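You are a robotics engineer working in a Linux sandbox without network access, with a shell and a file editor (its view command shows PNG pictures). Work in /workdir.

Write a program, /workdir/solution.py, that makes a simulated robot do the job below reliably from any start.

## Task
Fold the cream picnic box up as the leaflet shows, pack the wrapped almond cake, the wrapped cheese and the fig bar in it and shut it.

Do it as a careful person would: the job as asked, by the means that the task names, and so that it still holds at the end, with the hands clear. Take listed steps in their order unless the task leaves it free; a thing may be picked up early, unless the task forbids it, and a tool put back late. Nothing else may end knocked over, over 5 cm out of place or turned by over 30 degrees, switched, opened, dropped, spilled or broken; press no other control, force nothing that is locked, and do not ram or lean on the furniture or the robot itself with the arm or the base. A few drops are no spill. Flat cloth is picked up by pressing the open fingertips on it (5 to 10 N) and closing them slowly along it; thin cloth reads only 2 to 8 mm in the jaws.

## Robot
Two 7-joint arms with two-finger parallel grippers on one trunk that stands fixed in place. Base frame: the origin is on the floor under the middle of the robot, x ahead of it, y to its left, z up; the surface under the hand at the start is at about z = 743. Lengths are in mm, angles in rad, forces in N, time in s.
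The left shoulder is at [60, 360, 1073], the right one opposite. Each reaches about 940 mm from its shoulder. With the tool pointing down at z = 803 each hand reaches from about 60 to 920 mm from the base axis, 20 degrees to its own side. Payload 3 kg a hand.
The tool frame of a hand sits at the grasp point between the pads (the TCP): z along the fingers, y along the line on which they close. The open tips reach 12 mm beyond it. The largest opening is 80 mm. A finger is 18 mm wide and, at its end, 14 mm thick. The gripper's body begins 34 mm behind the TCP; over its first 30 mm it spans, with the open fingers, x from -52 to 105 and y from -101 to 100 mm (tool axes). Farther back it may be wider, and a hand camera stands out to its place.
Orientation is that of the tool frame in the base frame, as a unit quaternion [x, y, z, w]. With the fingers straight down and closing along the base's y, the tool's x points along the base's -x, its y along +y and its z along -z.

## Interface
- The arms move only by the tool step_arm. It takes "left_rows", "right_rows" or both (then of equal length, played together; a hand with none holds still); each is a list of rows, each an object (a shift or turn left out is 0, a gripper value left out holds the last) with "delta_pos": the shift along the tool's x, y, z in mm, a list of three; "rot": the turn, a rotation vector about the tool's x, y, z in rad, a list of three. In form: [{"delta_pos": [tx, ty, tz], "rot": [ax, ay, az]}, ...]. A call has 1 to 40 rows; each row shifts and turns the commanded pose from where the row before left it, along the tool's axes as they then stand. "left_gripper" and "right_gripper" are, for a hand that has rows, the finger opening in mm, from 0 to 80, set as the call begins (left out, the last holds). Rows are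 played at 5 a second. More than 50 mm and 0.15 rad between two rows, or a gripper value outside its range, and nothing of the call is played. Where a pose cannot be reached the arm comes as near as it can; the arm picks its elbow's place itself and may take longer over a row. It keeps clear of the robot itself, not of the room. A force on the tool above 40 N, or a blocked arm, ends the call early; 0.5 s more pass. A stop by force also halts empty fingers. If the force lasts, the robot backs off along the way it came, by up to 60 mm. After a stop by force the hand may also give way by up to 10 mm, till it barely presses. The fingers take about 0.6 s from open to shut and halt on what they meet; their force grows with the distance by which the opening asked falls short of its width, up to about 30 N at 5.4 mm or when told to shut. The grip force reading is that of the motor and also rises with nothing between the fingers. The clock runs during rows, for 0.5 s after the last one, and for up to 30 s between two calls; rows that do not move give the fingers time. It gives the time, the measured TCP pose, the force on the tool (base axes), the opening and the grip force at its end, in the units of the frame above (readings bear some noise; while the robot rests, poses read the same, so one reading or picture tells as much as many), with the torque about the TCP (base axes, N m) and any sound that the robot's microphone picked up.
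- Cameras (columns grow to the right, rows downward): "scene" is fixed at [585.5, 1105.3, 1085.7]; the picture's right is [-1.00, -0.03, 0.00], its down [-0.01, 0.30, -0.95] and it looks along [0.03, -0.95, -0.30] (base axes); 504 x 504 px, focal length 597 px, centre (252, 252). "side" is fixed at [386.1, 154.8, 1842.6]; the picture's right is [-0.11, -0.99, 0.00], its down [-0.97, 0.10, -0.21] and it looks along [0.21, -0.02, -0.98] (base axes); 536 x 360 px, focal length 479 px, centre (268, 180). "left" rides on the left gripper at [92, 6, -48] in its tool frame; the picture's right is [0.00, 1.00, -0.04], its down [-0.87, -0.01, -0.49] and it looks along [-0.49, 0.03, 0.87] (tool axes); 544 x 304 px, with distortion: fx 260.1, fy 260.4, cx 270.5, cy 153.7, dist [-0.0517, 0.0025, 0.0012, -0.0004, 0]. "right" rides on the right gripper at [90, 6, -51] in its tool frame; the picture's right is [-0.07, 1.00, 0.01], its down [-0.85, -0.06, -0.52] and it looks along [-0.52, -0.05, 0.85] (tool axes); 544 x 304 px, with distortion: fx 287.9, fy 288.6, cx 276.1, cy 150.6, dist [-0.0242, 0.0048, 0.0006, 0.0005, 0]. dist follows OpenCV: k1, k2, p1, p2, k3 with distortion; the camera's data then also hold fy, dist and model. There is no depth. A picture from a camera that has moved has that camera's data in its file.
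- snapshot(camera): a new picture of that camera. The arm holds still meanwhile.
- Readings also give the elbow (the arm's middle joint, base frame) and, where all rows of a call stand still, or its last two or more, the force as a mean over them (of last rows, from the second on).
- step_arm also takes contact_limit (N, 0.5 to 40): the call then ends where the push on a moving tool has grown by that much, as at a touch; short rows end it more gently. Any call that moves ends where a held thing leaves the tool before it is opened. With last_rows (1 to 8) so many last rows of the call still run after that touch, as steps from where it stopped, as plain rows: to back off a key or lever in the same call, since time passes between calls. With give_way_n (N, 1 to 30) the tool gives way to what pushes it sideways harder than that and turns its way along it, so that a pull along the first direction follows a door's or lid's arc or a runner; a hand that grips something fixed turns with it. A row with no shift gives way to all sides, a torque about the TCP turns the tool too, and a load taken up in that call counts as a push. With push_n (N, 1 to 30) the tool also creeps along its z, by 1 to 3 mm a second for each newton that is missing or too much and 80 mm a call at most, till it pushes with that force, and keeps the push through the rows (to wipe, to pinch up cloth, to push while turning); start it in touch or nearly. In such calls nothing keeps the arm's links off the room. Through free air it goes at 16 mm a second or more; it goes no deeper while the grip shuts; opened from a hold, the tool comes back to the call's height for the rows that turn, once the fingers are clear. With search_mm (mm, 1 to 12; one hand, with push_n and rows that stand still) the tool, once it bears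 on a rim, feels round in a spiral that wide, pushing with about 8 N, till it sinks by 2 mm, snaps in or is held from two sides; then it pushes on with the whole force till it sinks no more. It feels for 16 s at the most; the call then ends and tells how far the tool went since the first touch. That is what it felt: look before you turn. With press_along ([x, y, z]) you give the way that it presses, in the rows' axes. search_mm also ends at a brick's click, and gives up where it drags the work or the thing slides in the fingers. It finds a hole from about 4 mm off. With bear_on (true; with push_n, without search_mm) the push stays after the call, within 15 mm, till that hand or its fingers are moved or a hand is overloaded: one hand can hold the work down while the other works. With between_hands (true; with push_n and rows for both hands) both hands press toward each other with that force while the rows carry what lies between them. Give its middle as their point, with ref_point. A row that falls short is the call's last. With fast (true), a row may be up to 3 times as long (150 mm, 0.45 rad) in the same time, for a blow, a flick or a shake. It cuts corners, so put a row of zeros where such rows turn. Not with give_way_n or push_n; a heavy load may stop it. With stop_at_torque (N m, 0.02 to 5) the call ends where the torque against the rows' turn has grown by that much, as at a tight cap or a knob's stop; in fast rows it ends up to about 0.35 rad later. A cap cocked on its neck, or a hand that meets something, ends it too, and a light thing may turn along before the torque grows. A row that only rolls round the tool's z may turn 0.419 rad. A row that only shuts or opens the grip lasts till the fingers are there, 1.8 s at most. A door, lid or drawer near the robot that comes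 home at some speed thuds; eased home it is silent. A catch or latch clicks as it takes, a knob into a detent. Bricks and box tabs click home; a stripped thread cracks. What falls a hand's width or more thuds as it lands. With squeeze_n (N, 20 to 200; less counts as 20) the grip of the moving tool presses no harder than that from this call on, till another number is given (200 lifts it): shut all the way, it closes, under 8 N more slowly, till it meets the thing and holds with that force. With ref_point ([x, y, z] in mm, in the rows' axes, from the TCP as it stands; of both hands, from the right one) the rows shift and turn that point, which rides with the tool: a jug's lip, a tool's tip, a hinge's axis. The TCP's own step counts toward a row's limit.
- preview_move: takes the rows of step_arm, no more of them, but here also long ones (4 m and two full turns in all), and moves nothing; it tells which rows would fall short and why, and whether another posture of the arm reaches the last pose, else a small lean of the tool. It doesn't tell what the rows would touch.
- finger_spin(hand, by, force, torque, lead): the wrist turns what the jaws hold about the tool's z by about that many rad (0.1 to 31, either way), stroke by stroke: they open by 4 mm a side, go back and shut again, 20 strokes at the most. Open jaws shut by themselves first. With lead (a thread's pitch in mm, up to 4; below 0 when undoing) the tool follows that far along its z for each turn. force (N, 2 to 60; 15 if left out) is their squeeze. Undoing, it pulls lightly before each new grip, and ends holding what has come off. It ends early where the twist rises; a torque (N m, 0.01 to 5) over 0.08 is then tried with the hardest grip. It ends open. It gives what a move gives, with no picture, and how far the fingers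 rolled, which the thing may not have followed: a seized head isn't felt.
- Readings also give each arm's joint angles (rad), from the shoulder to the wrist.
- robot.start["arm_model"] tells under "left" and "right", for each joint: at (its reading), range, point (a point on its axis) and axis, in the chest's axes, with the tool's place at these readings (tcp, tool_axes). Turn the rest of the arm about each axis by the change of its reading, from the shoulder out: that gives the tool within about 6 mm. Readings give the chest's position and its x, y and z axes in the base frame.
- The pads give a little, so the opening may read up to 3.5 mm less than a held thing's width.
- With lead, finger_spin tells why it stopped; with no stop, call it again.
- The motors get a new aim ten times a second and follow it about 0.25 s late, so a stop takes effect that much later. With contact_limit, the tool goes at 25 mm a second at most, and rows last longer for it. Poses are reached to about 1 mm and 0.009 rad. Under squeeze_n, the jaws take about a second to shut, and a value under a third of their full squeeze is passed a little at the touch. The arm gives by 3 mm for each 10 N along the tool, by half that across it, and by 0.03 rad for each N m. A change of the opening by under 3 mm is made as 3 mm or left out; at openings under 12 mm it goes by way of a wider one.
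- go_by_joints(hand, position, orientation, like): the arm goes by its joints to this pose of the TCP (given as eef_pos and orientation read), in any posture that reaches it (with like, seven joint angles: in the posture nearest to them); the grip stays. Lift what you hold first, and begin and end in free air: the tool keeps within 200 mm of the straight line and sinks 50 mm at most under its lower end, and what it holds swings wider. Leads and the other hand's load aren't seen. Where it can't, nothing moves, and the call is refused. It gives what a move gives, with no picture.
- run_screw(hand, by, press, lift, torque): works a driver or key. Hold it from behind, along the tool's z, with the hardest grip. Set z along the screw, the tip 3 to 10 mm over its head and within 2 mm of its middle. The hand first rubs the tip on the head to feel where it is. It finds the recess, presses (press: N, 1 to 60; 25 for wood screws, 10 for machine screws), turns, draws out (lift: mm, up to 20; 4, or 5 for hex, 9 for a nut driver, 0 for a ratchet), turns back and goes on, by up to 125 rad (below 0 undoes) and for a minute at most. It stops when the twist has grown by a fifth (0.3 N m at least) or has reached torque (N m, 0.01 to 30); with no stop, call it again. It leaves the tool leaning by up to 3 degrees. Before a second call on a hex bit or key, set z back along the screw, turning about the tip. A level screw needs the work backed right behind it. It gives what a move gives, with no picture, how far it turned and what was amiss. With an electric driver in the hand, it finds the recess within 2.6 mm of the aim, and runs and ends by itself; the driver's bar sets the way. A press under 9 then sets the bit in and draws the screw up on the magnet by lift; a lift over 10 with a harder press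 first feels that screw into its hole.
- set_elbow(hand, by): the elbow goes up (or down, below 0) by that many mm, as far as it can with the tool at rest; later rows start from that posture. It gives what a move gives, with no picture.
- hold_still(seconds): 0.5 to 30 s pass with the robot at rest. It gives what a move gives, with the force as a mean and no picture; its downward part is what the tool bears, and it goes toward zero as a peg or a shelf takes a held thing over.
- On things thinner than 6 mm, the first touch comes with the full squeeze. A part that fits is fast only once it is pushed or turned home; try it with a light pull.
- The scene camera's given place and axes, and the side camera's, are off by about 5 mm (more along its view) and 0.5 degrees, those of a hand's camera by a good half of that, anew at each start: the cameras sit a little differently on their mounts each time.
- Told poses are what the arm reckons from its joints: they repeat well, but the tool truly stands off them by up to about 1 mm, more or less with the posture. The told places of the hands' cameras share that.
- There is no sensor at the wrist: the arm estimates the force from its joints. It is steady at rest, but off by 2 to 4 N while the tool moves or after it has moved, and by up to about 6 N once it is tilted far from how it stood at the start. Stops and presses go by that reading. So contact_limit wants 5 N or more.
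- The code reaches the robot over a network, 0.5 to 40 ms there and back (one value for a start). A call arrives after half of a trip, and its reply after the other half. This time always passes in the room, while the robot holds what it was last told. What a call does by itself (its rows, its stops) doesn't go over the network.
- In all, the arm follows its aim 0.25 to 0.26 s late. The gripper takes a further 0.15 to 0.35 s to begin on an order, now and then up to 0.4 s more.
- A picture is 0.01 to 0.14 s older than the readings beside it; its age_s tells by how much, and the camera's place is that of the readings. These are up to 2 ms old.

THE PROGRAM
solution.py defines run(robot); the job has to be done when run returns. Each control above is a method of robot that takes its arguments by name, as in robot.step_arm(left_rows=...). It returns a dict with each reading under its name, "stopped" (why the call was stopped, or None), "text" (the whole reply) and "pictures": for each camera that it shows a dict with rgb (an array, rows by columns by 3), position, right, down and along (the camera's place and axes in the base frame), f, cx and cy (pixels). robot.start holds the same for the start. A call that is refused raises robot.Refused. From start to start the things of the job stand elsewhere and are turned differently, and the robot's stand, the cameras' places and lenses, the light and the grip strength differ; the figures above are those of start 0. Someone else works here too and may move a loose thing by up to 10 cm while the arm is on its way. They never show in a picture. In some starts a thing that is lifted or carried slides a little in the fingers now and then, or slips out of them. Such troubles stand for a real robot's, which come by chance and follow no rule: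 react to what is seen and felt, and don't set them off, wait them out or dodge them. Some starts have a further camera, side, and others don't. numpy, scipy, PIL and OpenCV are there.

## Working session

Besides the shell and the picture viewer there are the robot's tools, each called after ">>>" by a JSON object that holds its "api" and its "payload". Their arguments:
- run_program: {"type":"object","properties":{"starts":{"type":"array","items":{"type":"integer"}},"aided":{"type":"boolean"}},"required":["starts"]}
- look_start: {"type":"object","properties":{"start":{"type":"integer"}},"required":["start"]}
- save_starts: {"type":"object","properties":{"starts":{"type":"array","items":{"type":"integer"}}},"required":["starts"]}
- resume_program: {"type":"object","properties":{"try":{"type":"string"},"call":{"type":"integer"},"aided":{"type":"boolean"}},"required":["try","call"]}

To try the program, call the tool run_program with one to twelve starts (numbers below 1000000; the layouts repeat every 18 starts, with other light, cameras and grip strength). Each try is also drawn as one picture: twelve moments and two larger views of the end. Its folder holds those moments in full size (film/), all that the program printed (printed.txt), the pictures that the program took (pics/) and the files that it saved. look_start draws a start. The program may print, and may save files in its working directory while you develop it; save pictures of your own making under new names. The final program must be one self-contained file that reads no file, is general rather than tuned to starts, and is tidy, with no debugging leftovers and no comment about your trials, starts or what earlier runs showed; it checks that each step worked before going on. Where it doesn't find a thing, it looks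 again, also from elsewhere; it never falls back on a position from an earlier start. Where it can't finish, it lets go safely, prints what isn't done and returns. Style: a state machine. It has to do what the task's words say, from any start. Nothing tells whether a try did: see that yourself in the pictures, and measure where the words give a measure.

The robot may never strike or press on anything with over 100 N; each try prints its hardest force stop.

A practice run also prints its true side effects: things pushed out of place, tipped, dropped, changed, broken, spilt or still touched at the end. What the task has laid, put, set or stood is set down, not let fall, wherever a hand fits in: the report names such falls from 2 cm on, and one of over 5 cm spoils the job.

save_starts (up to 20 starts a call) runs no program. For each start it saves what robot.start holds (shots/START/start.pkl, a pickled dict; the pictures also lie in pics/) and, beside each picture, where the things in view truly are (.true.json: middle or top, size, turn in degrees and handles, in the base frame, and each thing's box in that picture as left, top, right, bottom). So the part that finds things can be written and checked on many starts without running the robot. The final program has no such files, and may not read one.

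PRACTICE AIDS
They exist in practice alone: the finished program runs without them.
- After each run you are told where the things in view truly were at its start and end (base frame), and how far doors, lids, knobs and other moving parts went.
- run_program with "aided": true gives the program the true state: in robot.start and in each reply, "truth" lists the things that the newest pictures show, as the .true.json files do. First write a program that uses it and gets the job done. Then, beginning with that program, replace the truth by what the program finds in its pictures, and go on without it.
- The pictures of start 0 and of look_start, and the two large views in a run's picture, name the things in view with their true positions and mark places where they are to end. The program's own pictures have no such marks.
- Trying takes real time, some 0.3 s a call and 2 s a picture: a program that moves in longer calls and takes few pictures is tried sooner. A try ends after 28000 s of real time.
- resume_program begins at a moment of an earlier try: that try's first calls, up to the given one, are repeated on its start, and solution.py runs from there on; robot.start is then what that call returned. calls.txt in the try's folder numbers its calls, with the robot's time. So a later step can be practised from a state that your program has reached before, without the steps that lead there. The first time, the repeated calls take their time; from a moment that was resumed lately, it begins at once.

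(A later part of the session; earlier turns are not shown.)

>>> {"api": "run_program", "payload": {"starts": [0,1,5,7,9,10]}}

```text
start 0: the program ran to its end; ended at 1099 s after 665 calls; force stops 0; side effects: none; picture: runs/076_start0/film.png
truly, at the start (base frame, mm): cream picnic box middle [586.0, 234.0, 744.0], turned 11.0 degrees; wrapped almond cake middle [550.0, -223.0, 764.0], turned -33.0 degrees; cream picnic box inside top [586.0, 235.0, 746.0], turned 11.0 degrees; wrapped cheese middle [589.0, -130.0, 763.0], turned -19.0 degrees; fig bar middle [636.0, -75.0, 762.0], turned -31.0 degrees; picnic serving board middle [594.0, -148.0, 748.0], turned 143.0 degrees; cream picnic box back wall middle [562.0, 359.0, 744.0], turned to -0.0 degrees (shut 90.0, open 0.0); cream picnic box right back ear middle [682.0, 381.0, 744.0], turned to 0.0 degrees (shut 90.0, open 0.0); cream picnic box right side middle [706.0, 257.0, 744.0], turned to 0.0 degrees (shut 90.0, open 0.0); cream picnic box lid middle [539.0, 478.0, 744.0], turned to 0.0 degrees (shut 90.0, open 0.0); cream picnic box left back ear middle [442.0, 335.0, 744.0], turned to 0.0 degrees (shut 90.0, open 0.0); cream picnic box right lid wing middle [648.0, 503.0, 744.0], turned to 0.0 degrees (shut 90.0, open 0.0); cream picnic box left side middle [466.0, 210.0, 744.0], turned to 0.0 degrees (shut 90.0, open 0.0); cream picnic box left lid wing middle [428.0, 460.0, 744.0], turned to 0.0 degrees (shut 90.0, open 0.0); cream picnic box front wall middle [611.0, 109.0, 744.0], turned to -0.0 degrees (shut 90.0, open 0.0); cream picnic box right front ear middle [730.0, 132.0, 744.0], turned to -0.0 degrees (shut 90.0, open 0.0)
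truly, at the end (base frame, mm): cream picnic box middle [573.0, 149.0, 744.0], turned 32.0 degrees; wrapped almond cake middle [528.0, 158.0, 756.0], turned 122.0 degrees; cream picnic box inside top [572.0, 151.0, 746.0], turned 32.0 degrees; wrapped cheese middle [588.0, 196.0, 755.0], turned 122.0 degrees; fig bar middle [616.0, 120.0, 754.0], turned 32.0 degrees; cream picnic box wall top middle [626.0, 66.0, 796.0], turned to 80.4 degrees (shut 90.0, open 0.0); cream picnic box front wall middle [628.0, 63.0, 770.0], turned to 89.5 degrees (shut 90.0, open 0.0); cream picnic box inner wall middle [624.0, 69.0, 771.0], turned to 98.6 degrees (shut 90.0, open 0.0); cream picnic box lid flap middle [621.0, 73.0, 772.0], turned to 86.8 degrees (shut 90.0, open 0.0); cream picnic box back wall middle [519.0, 236.0, 770.0], turned to 87.6 degrees (shut 90.0, open 0.0); cream picnic box left front ear middle [569.0, 30.0, 770.0], turned to 89.6 degrees (shut 90.0, open 0.0); cream picnic box left back ear middle [463.0, 196.0, 770.0], turned to 89.7 degrees (shut 90.0, open 0.0); cream picnic box right front ear middle [683.0, 102.0, 770.0], turned to 89.6 degrees (shut 90.0, open 0.0); cream picnic box lid middle [570.0, 155.0, 794.0], turned to 93.0 degrees (shut 90.0, open 0.0); picnic serving board middle [594.0, -148.0, 748.0], turned 143.0 degrees; cream picnic box left lid wing middle [493.0, 103.0, 774.0], turned to 89.8 degrees (shut 90.0, open 0.0)
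truly, parts that move: cream picnic box back wall turns from 90 (shut) to 0 (open) degrees: -0 at the start, -1.2 to 90.5 on the way, 87.6 at the end; cream picnic box right back ear turns from 90 (shut) to 0 (open) degrees: 0 at the start, -0.8 to 159.7 on the way, 89.5 at the end; cream picnic box right side turns from 90 (shut) to 0 (open) degrees: 0 at the start, 0 to 134.8 on the way, 89.4 at the end; cream picnic box lid turns from 90 (shut) to 0 (open) degrees: 0 at the start, -5.5 to 93 on the way, 93 at the end; cream picnic box left back ear turns from 90 (shut) to 0 (open) degrees: 0 at the start, -0.3 to 159.5 on the way, 89.7 at the end; cream picnic box right lid wing turns from 90 (shut) to 0 (open) degrees: 0 at the start, 0 to 155.7 on the way, 89.5 at the end; cream picnic box left side turns from 90 (shut) to 0 (open) degrees: 0 at the start, 0 to 134.4 on the way, 89.4 at the end; cream picnic box left lid wing turns from 90 (shut) to 0 (open) degrees: 0 at the start, 0 to 156.5 on the way, 89.8 at the end
crease_sides: the box has been moved
fold_back: the box has been moved
crease_wings: the card has slipped from between the hands
The fig bar has been moved.
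shut_lid: the box has been moved

start 1: the program ran to its end; ended at 1001 s after 629 calls; force stops 0; side effects: none; picture: runs/076_start1/film.png
truly, at the start (base frame, mm): cream picnic box middle [617.0, 280.0, 751.0], turned 8.0 degrees; wrapped almond cake middle [674.0, -123.0, 771.0], turned 47.0 degrees; cream picnic box inside top [617.0, 282.0, 752.0], turned 8.0 degrees; wrapped cheese middle [594.0, -99.0, 770.0], turned -101.0 degrees; fig bar middle [744.0, -165.0, 770.0], turned -103.0 degrees; cream picnic box left side middle [496.0, 264.0, 751.0], turned to 0.0 degrees (shut 90.0, open 0.0); picnic serving board middle [667.0, -130.0, 755.0], turned 74.0 degrees; cream picnic box left front ear middle [513.0, 137.0, 751.0], turned to -0.0 degrees (shut 90.0, open 0.0); cream picnic box left back ear middle [479.0, 389.0, 751.0], turned to 0.0 degrees (shut 90.0, open 0.0); cream picnic box front wall middle [634.0, 154.0, 751.0], turned to -0.0 degrees (shut 90.0, open 0.0); cream picnic box back wall middle [600.0, 406.0, 751.0], turned to -0.0 degrees (shut 90.0, open 0.0); cream picnic box wall top middle [638.0, 125.0, 751.0], turned to -0.0 degrees (shut 90.0, open 0.0); cream picnic box inner wall middle [641.0, 97.0, 751.0], turned to 0.0 degrees (shut 90.0, open 0.0); cream picnic box left lid wing middle [472.0, 516.0, 751.0], turned to 0.0 degrees (shut 90.0, open 0.0); cream picnic box right side middle [738.0, 296.0, 751.0], turned to 0.0 degrees (shut 90.0, open 0.0); cream picnic box lid middle [584.0, 527.0, 751.0], turned to 0.0 degrees (shut 90.0, open 0.0)
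truly, at the end (base frame, mm): cream picnic box middle [577.0, 147.0, 751.0], turned 31.0 degrees; wrapped almond cake middle [531.0, 157.0, 763.0], turned 121.0 degrees; cream picnic box inside top [576.0, 148.0, 752.0], turned 31.0 degrees; wrapped cheese middle [592.0, 194.0, 762.0], turned -59.0 degrees; fig bar middle [620.0, 117.0, 762.0], turned -151.0 degrees; cream picnic box wall top middle [627.0, 63.0, 803.0], turned to 77.7 degrees (shut 90.0, open 0.0); cream picnic box front wall middle [629.0, 60.0, 777.0], turned to 89.6 degrees (shut 90.0, open 0.0); cream picnic box inner wall middle [626.0, 66.0, 778.0], turned to 101.3 degrees (shut 90.0, open 0.0); cream picnic box lid flap middle [623.0, 70.0, 779.0], turned to 86.8 degrees (shut 90.0, open 0.0); cream picnic box back wall middle [523.0, 235.0, 777.0], turned to 87.6 degrees (shut 90.0, open 0.0); cream picnic box right front ear middle [685.0, 98.0, 777.0], turned to 89.6 degrees (shut 90.0, open 0.0); cream picnic box left front ear middle [570.0, 28.0, 777.0], turned to 89.6 degrees (shut 90.0, open 0.0); cream picnic box right back ear middle [584.0, 266.0, 777.0], turned to 89.7 degrees (shut 90.0, open 0.0); cream picnic box left back ear middle [467.0, 196.0, 777.0], turned to 89.7 degrees (shut 90.0, open 0.0); picnic serving board middle [667.0, -130.0, 755.0], turned 74.0 degrees; cream picnic box lid middle [573.0, 153.0, 801.0], turned to 92.9 degrees (shut 90.0, open 0.0)
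truly, parts that move: cream picnic box left side turns from 90 (shut) to 0 (open) degrees: 0 at the start, 0 to 134.7 on the way, 89.3 at the end; cream picnic box left front ear turns from 90 (shut) to 0 (open) degrees: -0 at the start, -0.6 to 125.5 on the way, 89.6 at the end; cream picnic box left back ear turns from 90 (shut) to 0 (open) degrees: 0 at the start, -0.6 to 163.7 on the way, 89.7 at the end; cream picnic box front wall turns from 90 (shut) to 0 (open) degrees: -0 at the start, -0.6 to 90.7 on the way, 89.6 at the end; cream picnic box back wall turns from 90 (shut) to 0 (open) degrees: -0 at the start, -1.2 to 90.5 on the way, 87.6 at the end; cream picnic box wall top turns from 90 (shut) to 0 (open) degrees: -0 at the start, -0 to 96.5 on the way, 77.7 at the end; cream picnic box inner wall turns from 90 (shut) to 0 (open) degrees: 0 at the start, 0 to 114.8 on the way, 101.3 at the end; cream picnic box left lid wing turns from 90 (shut) to 0 (open) degrees: 0 at the start, -0.1 to 156.3 on the way, 89.9 at the end
raise_sides: the box has been moved
crease_wings: the box has been moved

start 5: the program ran to its end; ended at 1031 s after 643 calls; force stops 0; side effects: none; picture: runs/076_start5/film.png
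truly, at the start (base frame, mm): cream picnic box middle [572.0, 84.0, 740.0], turned 5.0 degrees; wrapped almond cake middle [694.0, -378.0, 759.0], turned 104.0 degrees; cream picnic box inside top [572.0, 85.0, 741.0], turned 5.0 degrees; wrapped cheese middle [599.0, -372.0, 758.0], turned -83.0 degrees; fig bar middle [537.0, -355.0, 758.0], turned 90.0 degrees; cream picnic box left side middle [450.0, 73.0, 740.0], turned to 0.0 degrees (shut 90.0, open 0.0); picnic serving board middle [618.0, -367.0, 744.0], turned -88.0 degrees; cream picnic box left front ear middle [462.0, -54.0, 740.0], turned to -0.0 degrees (shut 90.0, open 0.0); cream picnic box left back ear middle [439.0, 199.0, 740.0], turned to 0.0 degrees (shut 90.0, open 0.0); cream picnic box front wall middle [583.0, -43.0, 740.0], turned to -0.0 degrees (shut 90.0, open 0.0); cream picnic box back wall middle [561.0, 210.0, 740.0], turned to -0.0 degrees (shut 90.0, open 0.0); cream picnic box wall top middle [586.0, -72.0, 740.0], turned to -0.0 degrees (shut 90.0, open 0.0); cream picnic box inner wall middle [588.0, -100.0, 740.0], turned to 0.0 degrees (shut 90.0, open 0.0); cream picnic box right side middle [694.0, 94.0, 740.0], turned to 0.0 degrees (shut 90.0, open 0.0); cream picnic box right front ear middle [705.0, -33.0, 740.0], turned to -0.0 degrees (shut 90.0, open 0.0); cream picnic box right back ear middle [682.0, 220.0, 740.0], turned to 0.0 degrees (shut 90.0, open 0.0)
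truly, at the end (base frame, mm): cream picnic box middle [575.0, 148.0, 740.0], turned 33.0 degrees; wrapped almond cake middle [529.0, 155.0, 752.0], turned 123.0 degrees; cream picnic box inside top [574.0, 149.0, 741.0], turned 33.0 degrees; wrapped cheese middle [590.0, 195.0, 750.0], turned -57.0 degrees; fig bar middle [620.0, 120.0, 750.0], turned 33.0 degrees; cream picnic box wall top middle [628.0, 65.0, 792.0], turned to 80.7 degrees (shut 90.0, open 0.0); cream picnic box front wall middle [630.0, 62.0, 766.0], turned to 89.5 degrees (shut 90.0, open 0.0); cream picnic box back wall middle [519.0, 234.0, 766.0], turned to 87.6 degrees (shut 90.0, open 0.0); cream picnic box inner wall middle [626.0, 68.0, 767.0], turned to 98.4 degrees (shut 90.0, open 0.0); cream picnic box right back ear middle [579.0, 268.0, 766.0], turned to 89.7 degrees (shut 90.0, open 0.0); cream picnic box lid flap middle [623.0, 72.0, 768.0], turned to 86.8 degrees (shut 90.0, open 0.0); cream picnic box left front ear middle [571.0, 29.0, 766.0], turned to 89.6 degrees (shut 90.0, open 0.0); cream picnic box right front ear middle [685.0, 102.0, 766.0], turned to 89.6 degrees (shut 90.0, open 0.0); cream picnic box left back ear middle [464.0, 194.0, 766.0], turned to 89.7 degrees (shut 90.0, open 0.0); cream picnic box lid middle [571.0, 154.0, 790.0], turned to 93.0 degrees (shut 90.0, open 0.0); cream picnic box right lid wing middle [650.0, 201.0, 770.0], turned to 89.7 degrees (shut 90.0, open 0.0)
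truly, parts that move: cream picnic box left side turns from 90 (shut) to 0 (open) degrees: 0 at the start, 0 to 132.3 on the way, 89.3 at the end; cream picnic box left front ear turns from 90 (shut) to 0 (open) degrees: -0 at the start, -0.2 to 129.5 on the way, 89.6 at the end; cream picnic box left back ear turns from 90 (shut) to 0 (open) degrees: 0 at the start, 0 to 161.5 on the way, 89.7 at the end; cream picnic box front wall turns from 90 (shut) to 0 (open) degrees: -0 at the start, -0.1 to 90.7 on the way, 89.5 at the end; cream picnic box back wall turns from 90 (shut) to 0 (open) degrees: -0 at the start, -1.2 to 90.6 on the way, 87.6 at the end; cream picnic box wall top turns from 90 (shut) to 0 (open) degrees: -0 at the start, -0 to 97.9 on the way, 80.7 at the end; cream picnic box inner wall turns from 90 (shut) to 0 (open) degrees: 0 at the start, 0 to 113.8 on the way, 98.4 at the end; cream picnic box right side turns from 90 (shut) to 0 (open) degrees: 0 at the start, 0 to 134.6 on the way, 89.3 at the end
fold_back_ears: the box has been moved
raise_wings: the box has been moved

start 7: the program ran to its end; ended at 1001 s after 643 calls; force stops 0; side effects: none; picture: runs/076_start7/film.png
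truly, at the start (base frame, mm): cream picnic box middle [533.0, 279.0, 743.0], turned 11.0 degrees; wrapped almond cake middle [710.0, -35.0, 762.0], turned -173.0 degrees; cream picnic box inside top [532.0, 281.0, 744.0], turned 11.0 degrees; wrapped cheese middle [749.0, -134.0, 761.0], turned -37.0 degrees; fig bar middle [773.0, -204.0, 761.0], turned 40.0 degrees; cream picnic box left side middle [413.0, 257.0, 743.0], turned to 0.0 degrees (shut 90.0, open 0.0); cream picnic box left back ear middle [390.0, 381.0, 743.0], turned to 0.0 degrees (shut 90.0, open 0.0); cream picnic box back wall middle [509.0, 404.0, 743.0], turned to -0.0 degrees (shut 90.0, open 0.0); cream picnic box left front ear middle [436.0, 132.0, 743.0], turned to -0.0 degrees (shut 90.0, open 0.0); cream picnic box front wall middle [556.0, 154.0, 743.0], turned to -0.0 degrees (shut 90.0, open 0.0); cream picnic box wall top middle [561.0, 126.0, 743.0], turned to -0.0 degrees (shut 90.0, open 0.0); cream picnic box right side middle [653.0, 301.0, 743.0], turned to 0.0 degrees (shut 90.0, open 0.0); cream picnic box inner wall middle [566.0, 98.0, 743.0], turned to 0.0 degrees (shut 90.0, open 0.0); cream picnic box right back ear middle [629.0, 426.0, 743.0], turned to 0.0 degrees (shut 90.0, open 0.0); cream picnic box left lid wing middle [376.0, 507.0, 743.0], turned to 0.0 degrees (shut 90.0, open 0.0); cream picnic box right front ear middle [676.0, 176.0, 743.0], turned to -0.0 degrees (shut 90.0, open 0.0)
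truly, at the end (base frame, mm): cream picnic box middle [575.0, 148.0, 743.0], turned 31.0 degrees; wrapped almond cake middle [530.0, 157.0, 755.0], turned -59.0 degrees; cream picnic box inside top [575.0, 150.0, 744.0], turned 31.0 degrees; wrapped cheese middle [593.0, 194.0, 754.0], turned 121.0 degrees; fig bar middle [617.0, 117.0, 753.0], turned 31.0 degrees; cream picnic box wall top middle [627.0, 64.0, 794.0], turned to 78.4 degrees (shut 90.0, open 0.0); cream picnic box front wall middle [628.0, 61.0, 768.0], turned to 89.6 degrees (shut 90.0, open 0.0); cream picnic box back wall middle [522.0, 236.0, 768.0], turned to 87.6 degrees (shut 90.0, open 0.0); cream picnic box inner wall middle [625.0, 67.0, 770.0], turned to 100.7 degrees (shut 90.0, open 0.0); cream picnic box lid flap middle [622.0, 71.0, 770.0], turned to 86.6 degrees (shut 90.0, open 0.0); cream picnic box left back ear middle [466.0, 196.0, 769.0], turned to 89.7 degrees (shut 90.0, open 0.0); cream picnic box right front ear middle [684.0, 99.0, 769.0], turned to 89.6 degrees (shut 90.0, open 0.0); cream picnic box left front ear middle [569.0, 29.0, 769.0], turned to 89.6 degrees (shut 90.0, open 0.0); cream picnic box right back ear middle [582.0, 268.0, 768.0], turned to 89.7 degrees (shut 90.0, open 0.0); picnic serving board middle [756.0, -118.0, 747.0], turned 29.0 degrees; cream picnic box lid middle [572.0, 154.0, 792.0], turned to 93.2 degrees (shut 90.0, open 0.0)
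truly, parts that move: cream picnic box left side turns from 90 (shut) to 0 (open) degrees: 0 at the start, 0 to 132.5 on the way, 89.4 at the end; cream picnic box left back ear turns from 90 (shut) to 0 (open) degrees: 0 at the start, 0 to 160.7 on the way, 89.7 at the end; cream picnic box back wall turns from 90 (shut) to 0 (open) degrees: -0 at the start, -1.3 to 90.5 on the way, 87.6 at the end; cream picnic box left front ear turns from 90 (shut) to 0 (open) degrees: -0 at the start, -0.2 to 128.3 on the way, 89.6 at the end; cream picnic box front wall turns from 90 (shut) to 0 (open) degrees: -0 at the start, -0.8 to 91.4 on the way, 89.6 at the end; cream picnic box wall top turns from 90 (shut) to 0 (open) degrees: -0 at the start, -0 to 97.8 on the way, 78.4 at the end; cream picnic box right side turns from 90 (shut) to 0 (open) degrees: 0 at the start, 0 to 133.8 on the way, 89.4 at the end; cream picnic box inner wall turns from 90 (shut) to 0 (open) degrees: 0 at the start, 0 to 115.2 on the way, 100.7 at the end
hold_tray: the box has been moved
roll_front: INJECTED
The cheese has been moved.

start 9: the program ran to its end; ended at 519 s after 295 calls; force stops 7, the hardest at 50 N; side effects: none; picture: runs/076_start9/film.png
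truly, at the start (base frame, mm): cream picnic box middle [612.0, 226.0, 740.0], turned -3.0 degrees; wrapped almond cake middle [647.0, -68.0, 759.0], turned -86.0 degrees; cream picnic box inside top [612.0, 228.0, 741.0], turned -3.0 degrees; wrapped cheese middle [621.0, -148.0, 759.0], turned 172.0 degrees; fig bar middle [568.0, -217.0, 758.0], turned -17.0 degrees; cream picnic box back wall middle [619.0, 353.0, 740.0], turned to -0.0 degrees (shut 90.0, open 0.0); cream picnic box left back ear middle [498.0, 360.0, 740.0], turned to 0.0 degrees (shut 90.0, open 0.0); cream picnic box left side middle [490.0, 233.0, 740.0], turned to 0.0 degrees (shut 90.0, open 0.0); cream picnic box right back ear middle [741.0, 346.0, 740.0], turned to 0.0 degrees (shut 90.0, open 0.0); cream picnic box lid middle [626.0, 475.0, 740.0], turned to 0.0 degrees (shut 90.0, open 0.0); cream picnic box right side middle [734.0, 219.0, 740.0], turned to 0.0 degrees (shut 90.0, open 0.0); cream picnic box left lid wing middle [515.0, 485.0, 740.0], turned to 0.0 degrees (shut 90.0, open 0.0); cream picnic box front wall middle [605.0, 99.0, 740.0], turned to -0.0 degrees (shut 90.0, open 0.0); cream picnic box right lid wing middle [739.0, 472.0, 740.0], turned to 0.0 degrees (shut 90.0, open 0.0); cream picnic box left front ear middle [483.0, 106.0, 740.0], turned to -0.0 degrees (shut 90.0, open 0.0); cream picnic box wall top middle [603.0, 70.0, 740.0], turned to -0.0 degrees (shut 90.0, open 0.0)
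truly, at the end (base frame, mm): cream picnic box middle [551.0, -232.0, 777.0], turned -148.0 degrees; wrapped almond cake middle [646.0, -69.0, 759.0], turned -86.0 degrees; cream picnic box inside top [552.0, -233.0, 778.0], turned -148.0 degrees; wrapped cheese middle [614.0, -165.0, 759.0], turned 156.0 degrees; fig bar middle [568.0, -217.0, 758.0], turned -17.0 degrees; cream picnic box left front ear middle [560.0, -111.0, 855.0], turned to 59.1 degrees (shut 90.0, open 0.0); cream picnic box inner wall middle [462.0, -109.0, 847.0], turned to 83.6 degrees (shut 90.0, open 0.0); cream picnic box right front ear middle [432.0, -199.0, 828.0], turned to 74.3 degrees (shut 90.0, open 0.0); cream picnic box front wall middle [482.0, -132.0, 815.0], turned to -3.3 degrees (shut 90.0, open 0.0); cream picnic box wall top middle [466.0, -109.0, 822.0], turned to -5.4 degrees (shut 90.0, open 0.0); cream picnic box left side middle [641.0, -183.0, 815.0], turned to 67.9 degrees (shut 90.0, open 0.0); cream picnic box right side middle [467.0, -294.0, 786.0], turned to 76.1 degrees (shut 90.0, open 0.0); cream picnic box left back ear middle [673.0, -277.0, 791.0], turned to 90.1 degrees (shut 90.0, open 0.0); picnic serving board middle [615.0, -138.0, 744.0], turned -24.0 degrees; cream picnic box right back ear middle [546.0, -363.0, 764.0], turned to 79.5 degrees (shut 90.0, open 0.0); cream picnic box back wall middle [621.0, -332.0, 744.0], turned to 14.8 degrees (shut 90.0, open 0.0)
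truly, parts that move: cream picnic box back wall turns from 90 (shut) to 0 (open) degrees: -0 at the start, -1 to 43.6 on the way, 14.8 at the end; cream picnic box left back ear turns from 90 (shut) to 0 (open) degrees: 0 at the start, 0 to 159.5 on the way, 90.1 at the end; cream picnic box left side turns from 90 (shut) to 0 (open) degrees: 0 at the start, 0 to 130.5 on the way, 67.9 at the end; cream picnic box right back ear turns from 90 (shut) to 0 (open) degrees: 0 at the start, -0.3 to 164.9 on the way, 79.5 at the end; cream picnic box lid turns from 90 (shut) to 0 (open) degrees: 0 at the start, -1.6 to 11.3 on the way, -0.4 at the end; cream picnic box right side turns from 90 (shut) to 0 (open) degrees: 0 at the start, 0 to 134.5 on the way, 76.1 at the end; cream picnic box left lid wing turns from 90 (shut) to 0 (open) degrees: 0 at the start, 0 to 1.2 on the way, 1.2 at the end; cream picnic box front wall turns from 90 (shut) to 0 (open) degrees: -0 at the start, -28.8 to 90.5 on the way, -3.3 at the end
lock_front: stopped in row 3 (right hand): the force on the tool passed its limit at 50 N (the readings are from after the stop); the commanded pose is now the measured one
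recover: out of reach, approached as far as the arm can: row 1 (row 1: the arm can't take that pose from this posture; short by 0.0 mm and 0.07 rad
check_front: the box does not look as expected
roll_front: stopped in row 1 (right hand): the force on the tool passed its limit at 48 N (the readings are from after the stop); the commanded pose is now the measured one
lock_front: stopped in row 6 (right hand): the force on the tool passed its limit at 42 N (the readings are from after the stop); the commanded pose is now the measured one
recover: stopped in row 9 (left hand): the force on the tool passed its limit at 47 N (the readings are from after the stop); the commanded pose is now the measured one
recover: stopped in row 4 (left hand): the force on the tool passed its limit at 50 N (the readings are from after the stop); the commanded pose is now the measured one
recover: stopped in row 4 (left hand): the force on the tool passed its limit at 49 N (the readings are from after the stop); the commanded pose is now the measured one
recover: stopped in row 4 (left hand): the force on the tool passed its limit at 44 N (the readings are from after the stop); the commanded pose is now the measured one
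check_tray: the box does not look as expected
check_tray: the box does not look as expected
check_tray: the box is out of sight
check_tray: the box does not look as expected
Not done: folding the box, packing the almond cake, packing the cheese, packing the fig bar, shutting the lid

start 10: the program ran to its end; ended at 1044 s after 642 calls; force stops 1, the hardest at 40 N; side effects: none; picture: runs/076_start10/film.png
truly, at the start (base frame, mm): cream picnic box middle [609.0, 181.0, 740.0], turned 21.0 degrees; wrapped almond cake middle [656.0, -187.0, 760.0], turned -118.0 degrees; cream picnic box inside top [608.0, 182.0, 741.0], turned 21.0 degrees; wrapped cheese middle [735.0, -225.0, 759.0], turned 151.0 degrees; fig bar middle [791.0, -267.0, 758.0], turned -125.0 degrees; picnic serving board middle [724.0, -228.0, 744.0], turned 70.0 degrees; cream picnic box right side middle [723.0, 224.0, 740.0], turned to 0.0 degrees (shut 90.0, open 0.0); cream picnic box front wall middle [654.0, 62.0, 740.0], turned to -0.0 degrees (shut 90.0, open 0.0); cream picnic box right front ear middle [768.0, 105.0, 740.0], turned to -0.0 degrees (shut 90.0, open 0.0); cream picnic box wall top middle [664.0, 35.0, 740.0], turned to -0.0 degrees (shut 90.0, open 0.0); cream picnic box inner wall middle [674.0, 8.0, 740.0], turned to 0.0 degrees (shut 90.0, open 0.0); picnic box leaflet middle [942.0, 191.0, 871.0], turned -98.0 degrees; cream picnic box left side middle [495.0, 138.0, 740.0], turned to 0.0 degrees (shut 90.0, open 0.0); cream picnic box back wall middle [564.0, 300.0, 740.0], turned to -0.0 degrees (shut 90.0, open 0.0); cream picnic box right back ear middle [678.0, 342.0, 740.0], turned to 0.0 degrees (shut 90.0, open 0.0);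 cream picnic box left front ear middle [540.0, 18.0, 740.0], turned to -0.0 degrees (shut 90.0, open 0.0)
truly, at the end (base frame, mm): cream picnic box middle [578.0, 143.0, 740.0], turned 33.0 degrees; wrapped almond cake middle [532.0, 151.0, 752.0], turned -57.0 degrees; cream picnic box inside top [577.0, 144.0, 741.0], turned 33.0 degrees; wrapped cheese middle [592.0, 189.0, 751.0], turned -57.0 degrees; fig bar middle [622.0, 114.0, 750.0], turned -147.0 degrees; cream picnic box wall top middle [632.0, 60.0, 792.0], turned to 81.4 degrees (shut 90.0, open 0.0); cream picnic box front wall middle [634.0, 57.0, 766.0], turned to 89.5 degrees (shut 90.0, open 0.0); cream picnic box inner wall middle [630.0, 63.0, 767.0], turned to 97.7 degrees (shut 90.0, open 0.0); cream picnic box back wall middle [521.0, 228.0, 766.0], turned to 87.6 degrees (shut 90.0, open 0.0); cream picnic box lid flap middle [627.0, 67.0, 768.0], turned to 86.9 degrees (shut 90.0, open 0.0); cream picnic box left front ear middle [575.0, 23.0, 766.0], turned to 89.6 degrees (shut 90.0, open 0.0); cream picnic box right front ear middle [688.0, 97.0, 766.0], turned to 89.6 degrees (shut 90.0, open 0.0); cream picnic box left back ear middle [467.0, 187.0, 766.0], turned to 89.6 degrees (shut 90.0, open 0.0); cream picnic box lid middle [574.0, 148.0, 790.0], turned to 92.9 degrees (shut 90.0, open 0.0); cream picnic box right lid wing middle [652.0, 196.0, 770.0], turned to 90.0 degrees (shut 90.0, open 0.0); cream picnic box right side middle [659.0, 196.0, 766.0], turned to 89.3 degrees (shut 90.0, open 0.0)
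truly, parts that move: cream picnic box right side turns from 90 (shut) to 0 (open) degrees: 0 at the start, 0 to 132.1 on the way, 89.3 at the end; cream picnic box front wall turns from 90 (shut) to 0 (open) degrees: -0 at the start, -1.1 to 90.6 on the way, 89.5 at the end; cream picnic box right front ear turns from 90 (shut) to 0 (open) degrees: -0 at the start, -0.2 to 129.1 on the way, 89.6 at the end; cream picnic box wall top turns from 90 (shut) to 0 (open) degrees: -0 at the start, -0 to 97.9 on the way, 81.4 at the end; cream picnic box inner wall turns from 90 (shut) to 0 (open) degrees: 0 at the start, 0 to 109.6 on the way, 97.7 at the end; cream picnic box left side turns from 90 (shut) to 0 (open) degrees: 0 at the start, 0 to 134.4 on the way, 89.3 at the end; cream picnic box back wall turns from 90 (shut) to 0 (open) degrees: -0 at the start, -1.5 to 90.5 on the way, 87.6 at the end; cream picnic box right back ear turns from 90 (shut) to 0 (open) degrees: 0 at the start, 0 to 161.2 on the way, 89.5 at the end
roll_front: INJECTED
fold_back: INJECTED
crease_wings: stopped in row 1 (left hand): the arm was blocked (hand on something outside); the commanded pose is now the measured one
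recover: stopped in row 3 (left hand): the force on the tool passed its limit at 40 N (the readings are from after the stop); the commanded pose is now the measured one
shut_lid: INJECTED
```

```bash
cd /workdir; python3 tv.py 76 -q | cut -c1-900; python3 tv.py 76_9 roll_front | head -40; python3 tv.py 76_9 lock_front | head -12
```

```text
076_start0 |find_blank@0 |crease_sides@13 <<crease_sides: the box has been moved>> |recover@17 |find_blank@22 |crease_sides@35 |check_tray@54 |raise_sides@60 |check_tray@72 |fold_back_ears@78 |check_tray@92 |hold_tray@98 |fold_front_ears@102 |check_front@110 |raise_front@118 |check_front@126 |roll_front@133 [147 STOP row 1 (right hand): the held thing left the tool] |lock_front@147 [153 heard: click, click] |move_box@166 |check_lid@174 |fold_back@180 <<fold_back: the box has been moved>> |recover@192 |check_lid@197 |move_box@203 |check_lid@211 |fold_back@217 |check_lid@235 |crease_wings@241 |check_lid@255 |crease_wings@261 <<crease_wings: the card has slipped from between the hands>> |recover@268 [271 SHORT r row 14: the arm would meet the other arm; short by 15.0 mm and 0.0 rad] [272 SHORT r row 1: the arm would meet the other arm; short by 17.0 mm and 0.0 rad)] |check_lid@276 |raise_wi
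076_start1 |find_blank@0 |crease_sides@13 |check_tray@32 |raise_sides@38 <<raise_sides: the box has been moved>> |recover@42 |check_tray@48 |raise_sides@55 |check_tray@67 |fold_back_ears@73 |check_tray@87 |hold_tray@93 |fold_front_ears@97 |check_front@105 |raise_front@113 |check_front@121 |roll_front@128 |lock_front@142 [149 heard: click, click] |move_box@161 |check_lid@169 |fold_back@175 |check_lid@193 |crease_wings@199 <<crease_wings: the box has been moved>> |recover@212 |check_lid@217 |move_box@224 |check_lid@232 |crease_wings@238 F31 |check_lid@252 |raise_wings@258 |check_lid@271 |find_food@277 |pick_food@300 |place_food@382 [383 STOP row 11 (right hand): the held thing left the tool] |place_food@385 |find_food@395 |pick_food@408 |place_food@479 |find_food@489 |pick_food@502 |place_food@566 |check_lid@576 |move_box@582 |check_lid@590 |shut_lid@596 |check_shut@621 END 
076_start5 |find_blank@0 |crease_sides@13 |check_tray@31 |raise_sides@38 |check_tray@50 |fold_back_ears@56 <<fold_back_ears: the box has been moved>> |recover@68 |check_tray@74 |move_box@80 |check_tray@88 |fold_back_ears@94 |check_tray@108 |hold_tray@115 |fold_front_ears@119 |check_front@127 |raise_front@134 |check_front@142 |roll_front@149 |lock_front@163 [169 heard: click, click] |move_box@183 |check_lid@191 |fold_back@198 |check_lid@216 |crease_wings@222 |check_lid@236 |raise_wings@242 <<raise_wings: the box has been moved>> |recover@256 |check_lid@262 |move_box@268 |check_lid@276 |raise_wings@282 |check_lid@295 |find_food@301 |pick_food@314 |place_food@381 |find_food@391 |pick_food@413 |place_food@496 |find_food@506 |pick_food@522 |place_food@594 |check_lid@604 |shut_lid@610 |check_shut@635 END 
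076_start7 |find_blank@0 |crease_sides@13 |check_tray@31 |raise_sides@37 |check_tray@49 |fold_back_ears@56 |check_tray@70 |hold_tray@76 <<hold_tray: the box has been moved>> |recover@88 |check_tray@93 |move_box@99 |check_tray@107 |hold_tray@114 |fold_front_ears@118 |check_front@126 |raise_front@133 |check_front@141 |roll_front@148 <<roll_front: INJECTED>> |recover@153 [154 SHORT r row 11: the arm would meet the other arm; short by 10.0 mm and 0.0 rad] [155 SHORT r row 1: the arm would meet the other arm; short by 14.0 mm and 0.0 rad)] [156 SHORT r row 1: the arm would meet the other arm; short by 16.0 mm and 0.0 rad)] [157 SHORT r row 1: the arm would meet the other arm; short by 17.0 mm and 0.0 rad)] |check_tray@163 |hold_tray@170 |check_front@174 |roll_front@181 |lock_front@195 [201 heard: click, click] |move_box@214 |check_lid@222 |fold_back@228 |check_lid@246 |crease_wings@252 |check
076_start9 |find_blank@0 |crease_sides@13 |check_tray@32 |raise_sides@38 |check_tray@50 |fold_back_ears@57 |check_tray@71 |hold_tray@77 |fold_front_ears@81 |check_front@89 |raise_front@96 [102 SHORT r row 18: the arm would meet the other arm; short by 4.0 mm and 0.0 rad)] |check_front@104 |roll_front@111 |lock_front@125 [127 STOP row 3 (right hand): the force on the tool passed its limit at 50 N ] <<lock_front: stopped in row 3 (right hand): the force on the tool passed its limit at 50 N (the readings are from after the stop); the commanded pose is now the measured one>> |recover@127 [128 SHORT r row 5: the arm would meet the other arm; short by 19.0 mm and 0.0 rad)] [129 SHORT r row 1: the arm would meet the other arm; short by 15.0 mm and 0.017 ra] [130 SHORT r row 1: the arm would meet the other arm; short by 16.0 mm and 0.0 rad)] [131 SHORT r row 1: the arm would meet the other arm;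 
076_start10 |find_blank@0 |crease_sides@13 |check_tray@31 |raise_sides@37 |check_tray@49 |fold_back_ears@56 |check_tray@70 |hold_tray@76 |fold_front_ears@80 |check_front@88 |raise_front@95 |check_front@103 |roll_front@110 <<roll_front: INJECTED>> |recover@112 |check_tray@118 |hold_tray@124 |check_front@128 |roll_front@135 |lock_front@149 [150 STOP row 3 (right hand): the held thing left the tool] [155 heard: click, click] |move_box@167 |check_lid@175 |fold_back@181 <<fold_back: INJECTED>> |recover@196 |check_lid@203 |crease_wings@210 [220 STOP row 1 (left hand): the arm was blocked (hand on something outside)] <<crease_wings: stopped in row 1 (left hand): the arm was blocked (hand on something outside); the commanded pose is now the measured one>> |recover@220 [221 STOP row 3 (left hand): the force on the tool passed its limit at 40 N ] <<recover: stopped in row 3 (left hand): the force 
112 roll_f:1140 L(96,60,29.4)F(1,-1,0) R(-111,-182,135.8)F(-1,0,1)
113 roll_f:1142 R(-111,-182,51.4)F(-1,0,2)
114 roll_f:1143 R(-115,-87,71.0)F(-1,-1,0)
115 roll_f:1146 R(-86,-85,72.0)F(-5,-1,2)
116 roll_f:1148 R(-80,-22,44.8)F(-3,-4,6)
117 roll_f:1156 R(-50,-104,44.2)F(-1,1,4)
118 roll_f:1158 R(-50,-101,44.4)F(-1,0,3)g73.3>72.9/0.0
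119 roll_f:1158 R(-50,-97,44.8)F(-1,0,3)g66.7>67.0/0.3
120 roll_f:1158 R(-50,-94,44.2)F(1,0,3)g60.0>60.1/0.1
121 roll_f:1158 R(-50,-91,44.7)F(-1,-1,5)g53.3>52.8/0.1
122 roll_f:1158 R(-49,-87,44.3)F(0,0,4)g46.7>46.9/0.5
123 roll_f:1158 R(-49,-85,44.6)F(-3,-1,3)g40.0>40.9/3.2
124 roll_f:1159 R(-49,-86,35.8)F(-2,-1,8)
125 roll_f:1160 R(-48,-92,31.8)F(-2,-2,15)g30.0>31.7/6.5
187 move:1589 L(96,62,28.8)F(2,1,1) R(-110,-182,136.3)F(0,-1,4)
188 move:1589 R(-115,-87,70.8)F(-1,1,2)
189 move:1589 R(-86,-85,70.9)F(-4,-2,2)
190 move:1589 R(-81,-22,41.8)F(-2,0,1)
191 move:1589 L(101,67,31.6)F(11,9,-1) R(-55,-105,45.9)F(-14,-8,9)
192 move:1589 L(101,68,31.8)F(10,10,-0) R(-55,-102,47.6)F(-14,-9,13)g73.3>73.9/4.3
193 move:1589 L(101,68,31.9)F(10,9,-2) R(-55,-99,48.2)F(-17,-12,14)g66.7>68.3/6.0
194 move:1589 L(103,70,32.1)F(14,15,-3) R(-55,-99,48.0)F(-19,-20,15)g60.0>62.4/9.3
195 move:1589 L(107,75,32.9)F(9,0,-2) R(-57,-99,48.2)F(-7,-3,1)g53.3>53.8/2.1 STOP row 1 (right hand): the force on the tool passed its limit at 48 N 
<< roll_front: stopped in row 1 (right hand): the force on the tool passed its limit at 48 N (the readings are from after the stop); the commanded pose is now the measured one
220 move:1589 L(95,59,28.9)F(3,-1,-0) R(-110,-182,135.4)F(-2,-1,2)
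221 move:1589 R(-114,-87,70.4)F(-1,-1,1)
222 move:1589 R(-86,-85,70.8)F(-6,-1,1)
223 move:1589 R(-80,-22,41.4)F(-4,-1,2)
224 move:1589 R(-50,-104,42.6)F(-1,-2,1)
225 move:1589 R(-50,-102,42.8)F(-1,-1,1)g73.3>73.6/0.0
226 move:1589 R(-50,-98,43.0)F(-1,0,0)g66.7>66.7/0.0
227 move:1589 R(-50,-95,42.9)F(-1,-3,0)g60.0>59.7/0.3
228 move:1589 R(-50,-92,42.4)F(-1,-2,1)g53.3>54.1/0.8
229 move:1589 R(-50,-88,43.0)F(1,-2,1)g46.7>47.2/1.2
230 move:1589 R(-49,-85,43.3)F(-1,-2,2)g40.0>38.0/1.2
231 move:1589 R(-49,-87,34.3)F(-2,-4,7)
232 move:1589 R(-49,-92,32.2)F(-3,-2,16)g30.0>36.0/36.4
126 move:1589 R(-48,-93,31.5)F(-2,-1,27)
127 move:1589 L(98,61,29.2)F(6,3,-4) R(-48,-96,32.8)F(-4,-6,5)g0.0>19.1/37.4 STOP row 3 (right hand): the force on the tool passed its limit at 50 N 
<< lock_front: stopped in row 3 (right hand): the force on the tool passed its limit at 50 N (the readings are from after the stop); the commanded pose is now the measured one
233 move:1589 R(-49,-93,29.6)F(-2,-1,24)
234 move:1589 R(-49,-98,28.2)F(-7,-6,22)g0.0>32.7/36.1
235 move:1589 R(-48,-100,27.9)F(-5,-14,21)
236 lock_f:1180 L(97,62,30.1)F(5,6,1) R(-48,-100,27.7)F(-5,-14,21)
237 move:1589 L(97,62,30.0)F(5,6,1) R(-48,-102,27.5)F(-6,-17,20)
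238 move:1589 L(97,63,29.9)F(2,8,0) R(-48,-100,26.9)F(-1,-6,20)
239 move:1589 L(97,63,29.9)F(2,8,0) R(-48,-100,26.7)F(-2,-7,20)g20.0>30.4/34.8
240 move:1589 R(-48,-103,24.7)F(0,-2,0) STOP row 6 (right hand): the force on the tool passed its limit at 42 N 
<< lock_front: stopped in row 6 (right hand): the force on the tool passed its limit at 42 N (the readings are from after the stop); the commanded pose is now the measured one
```

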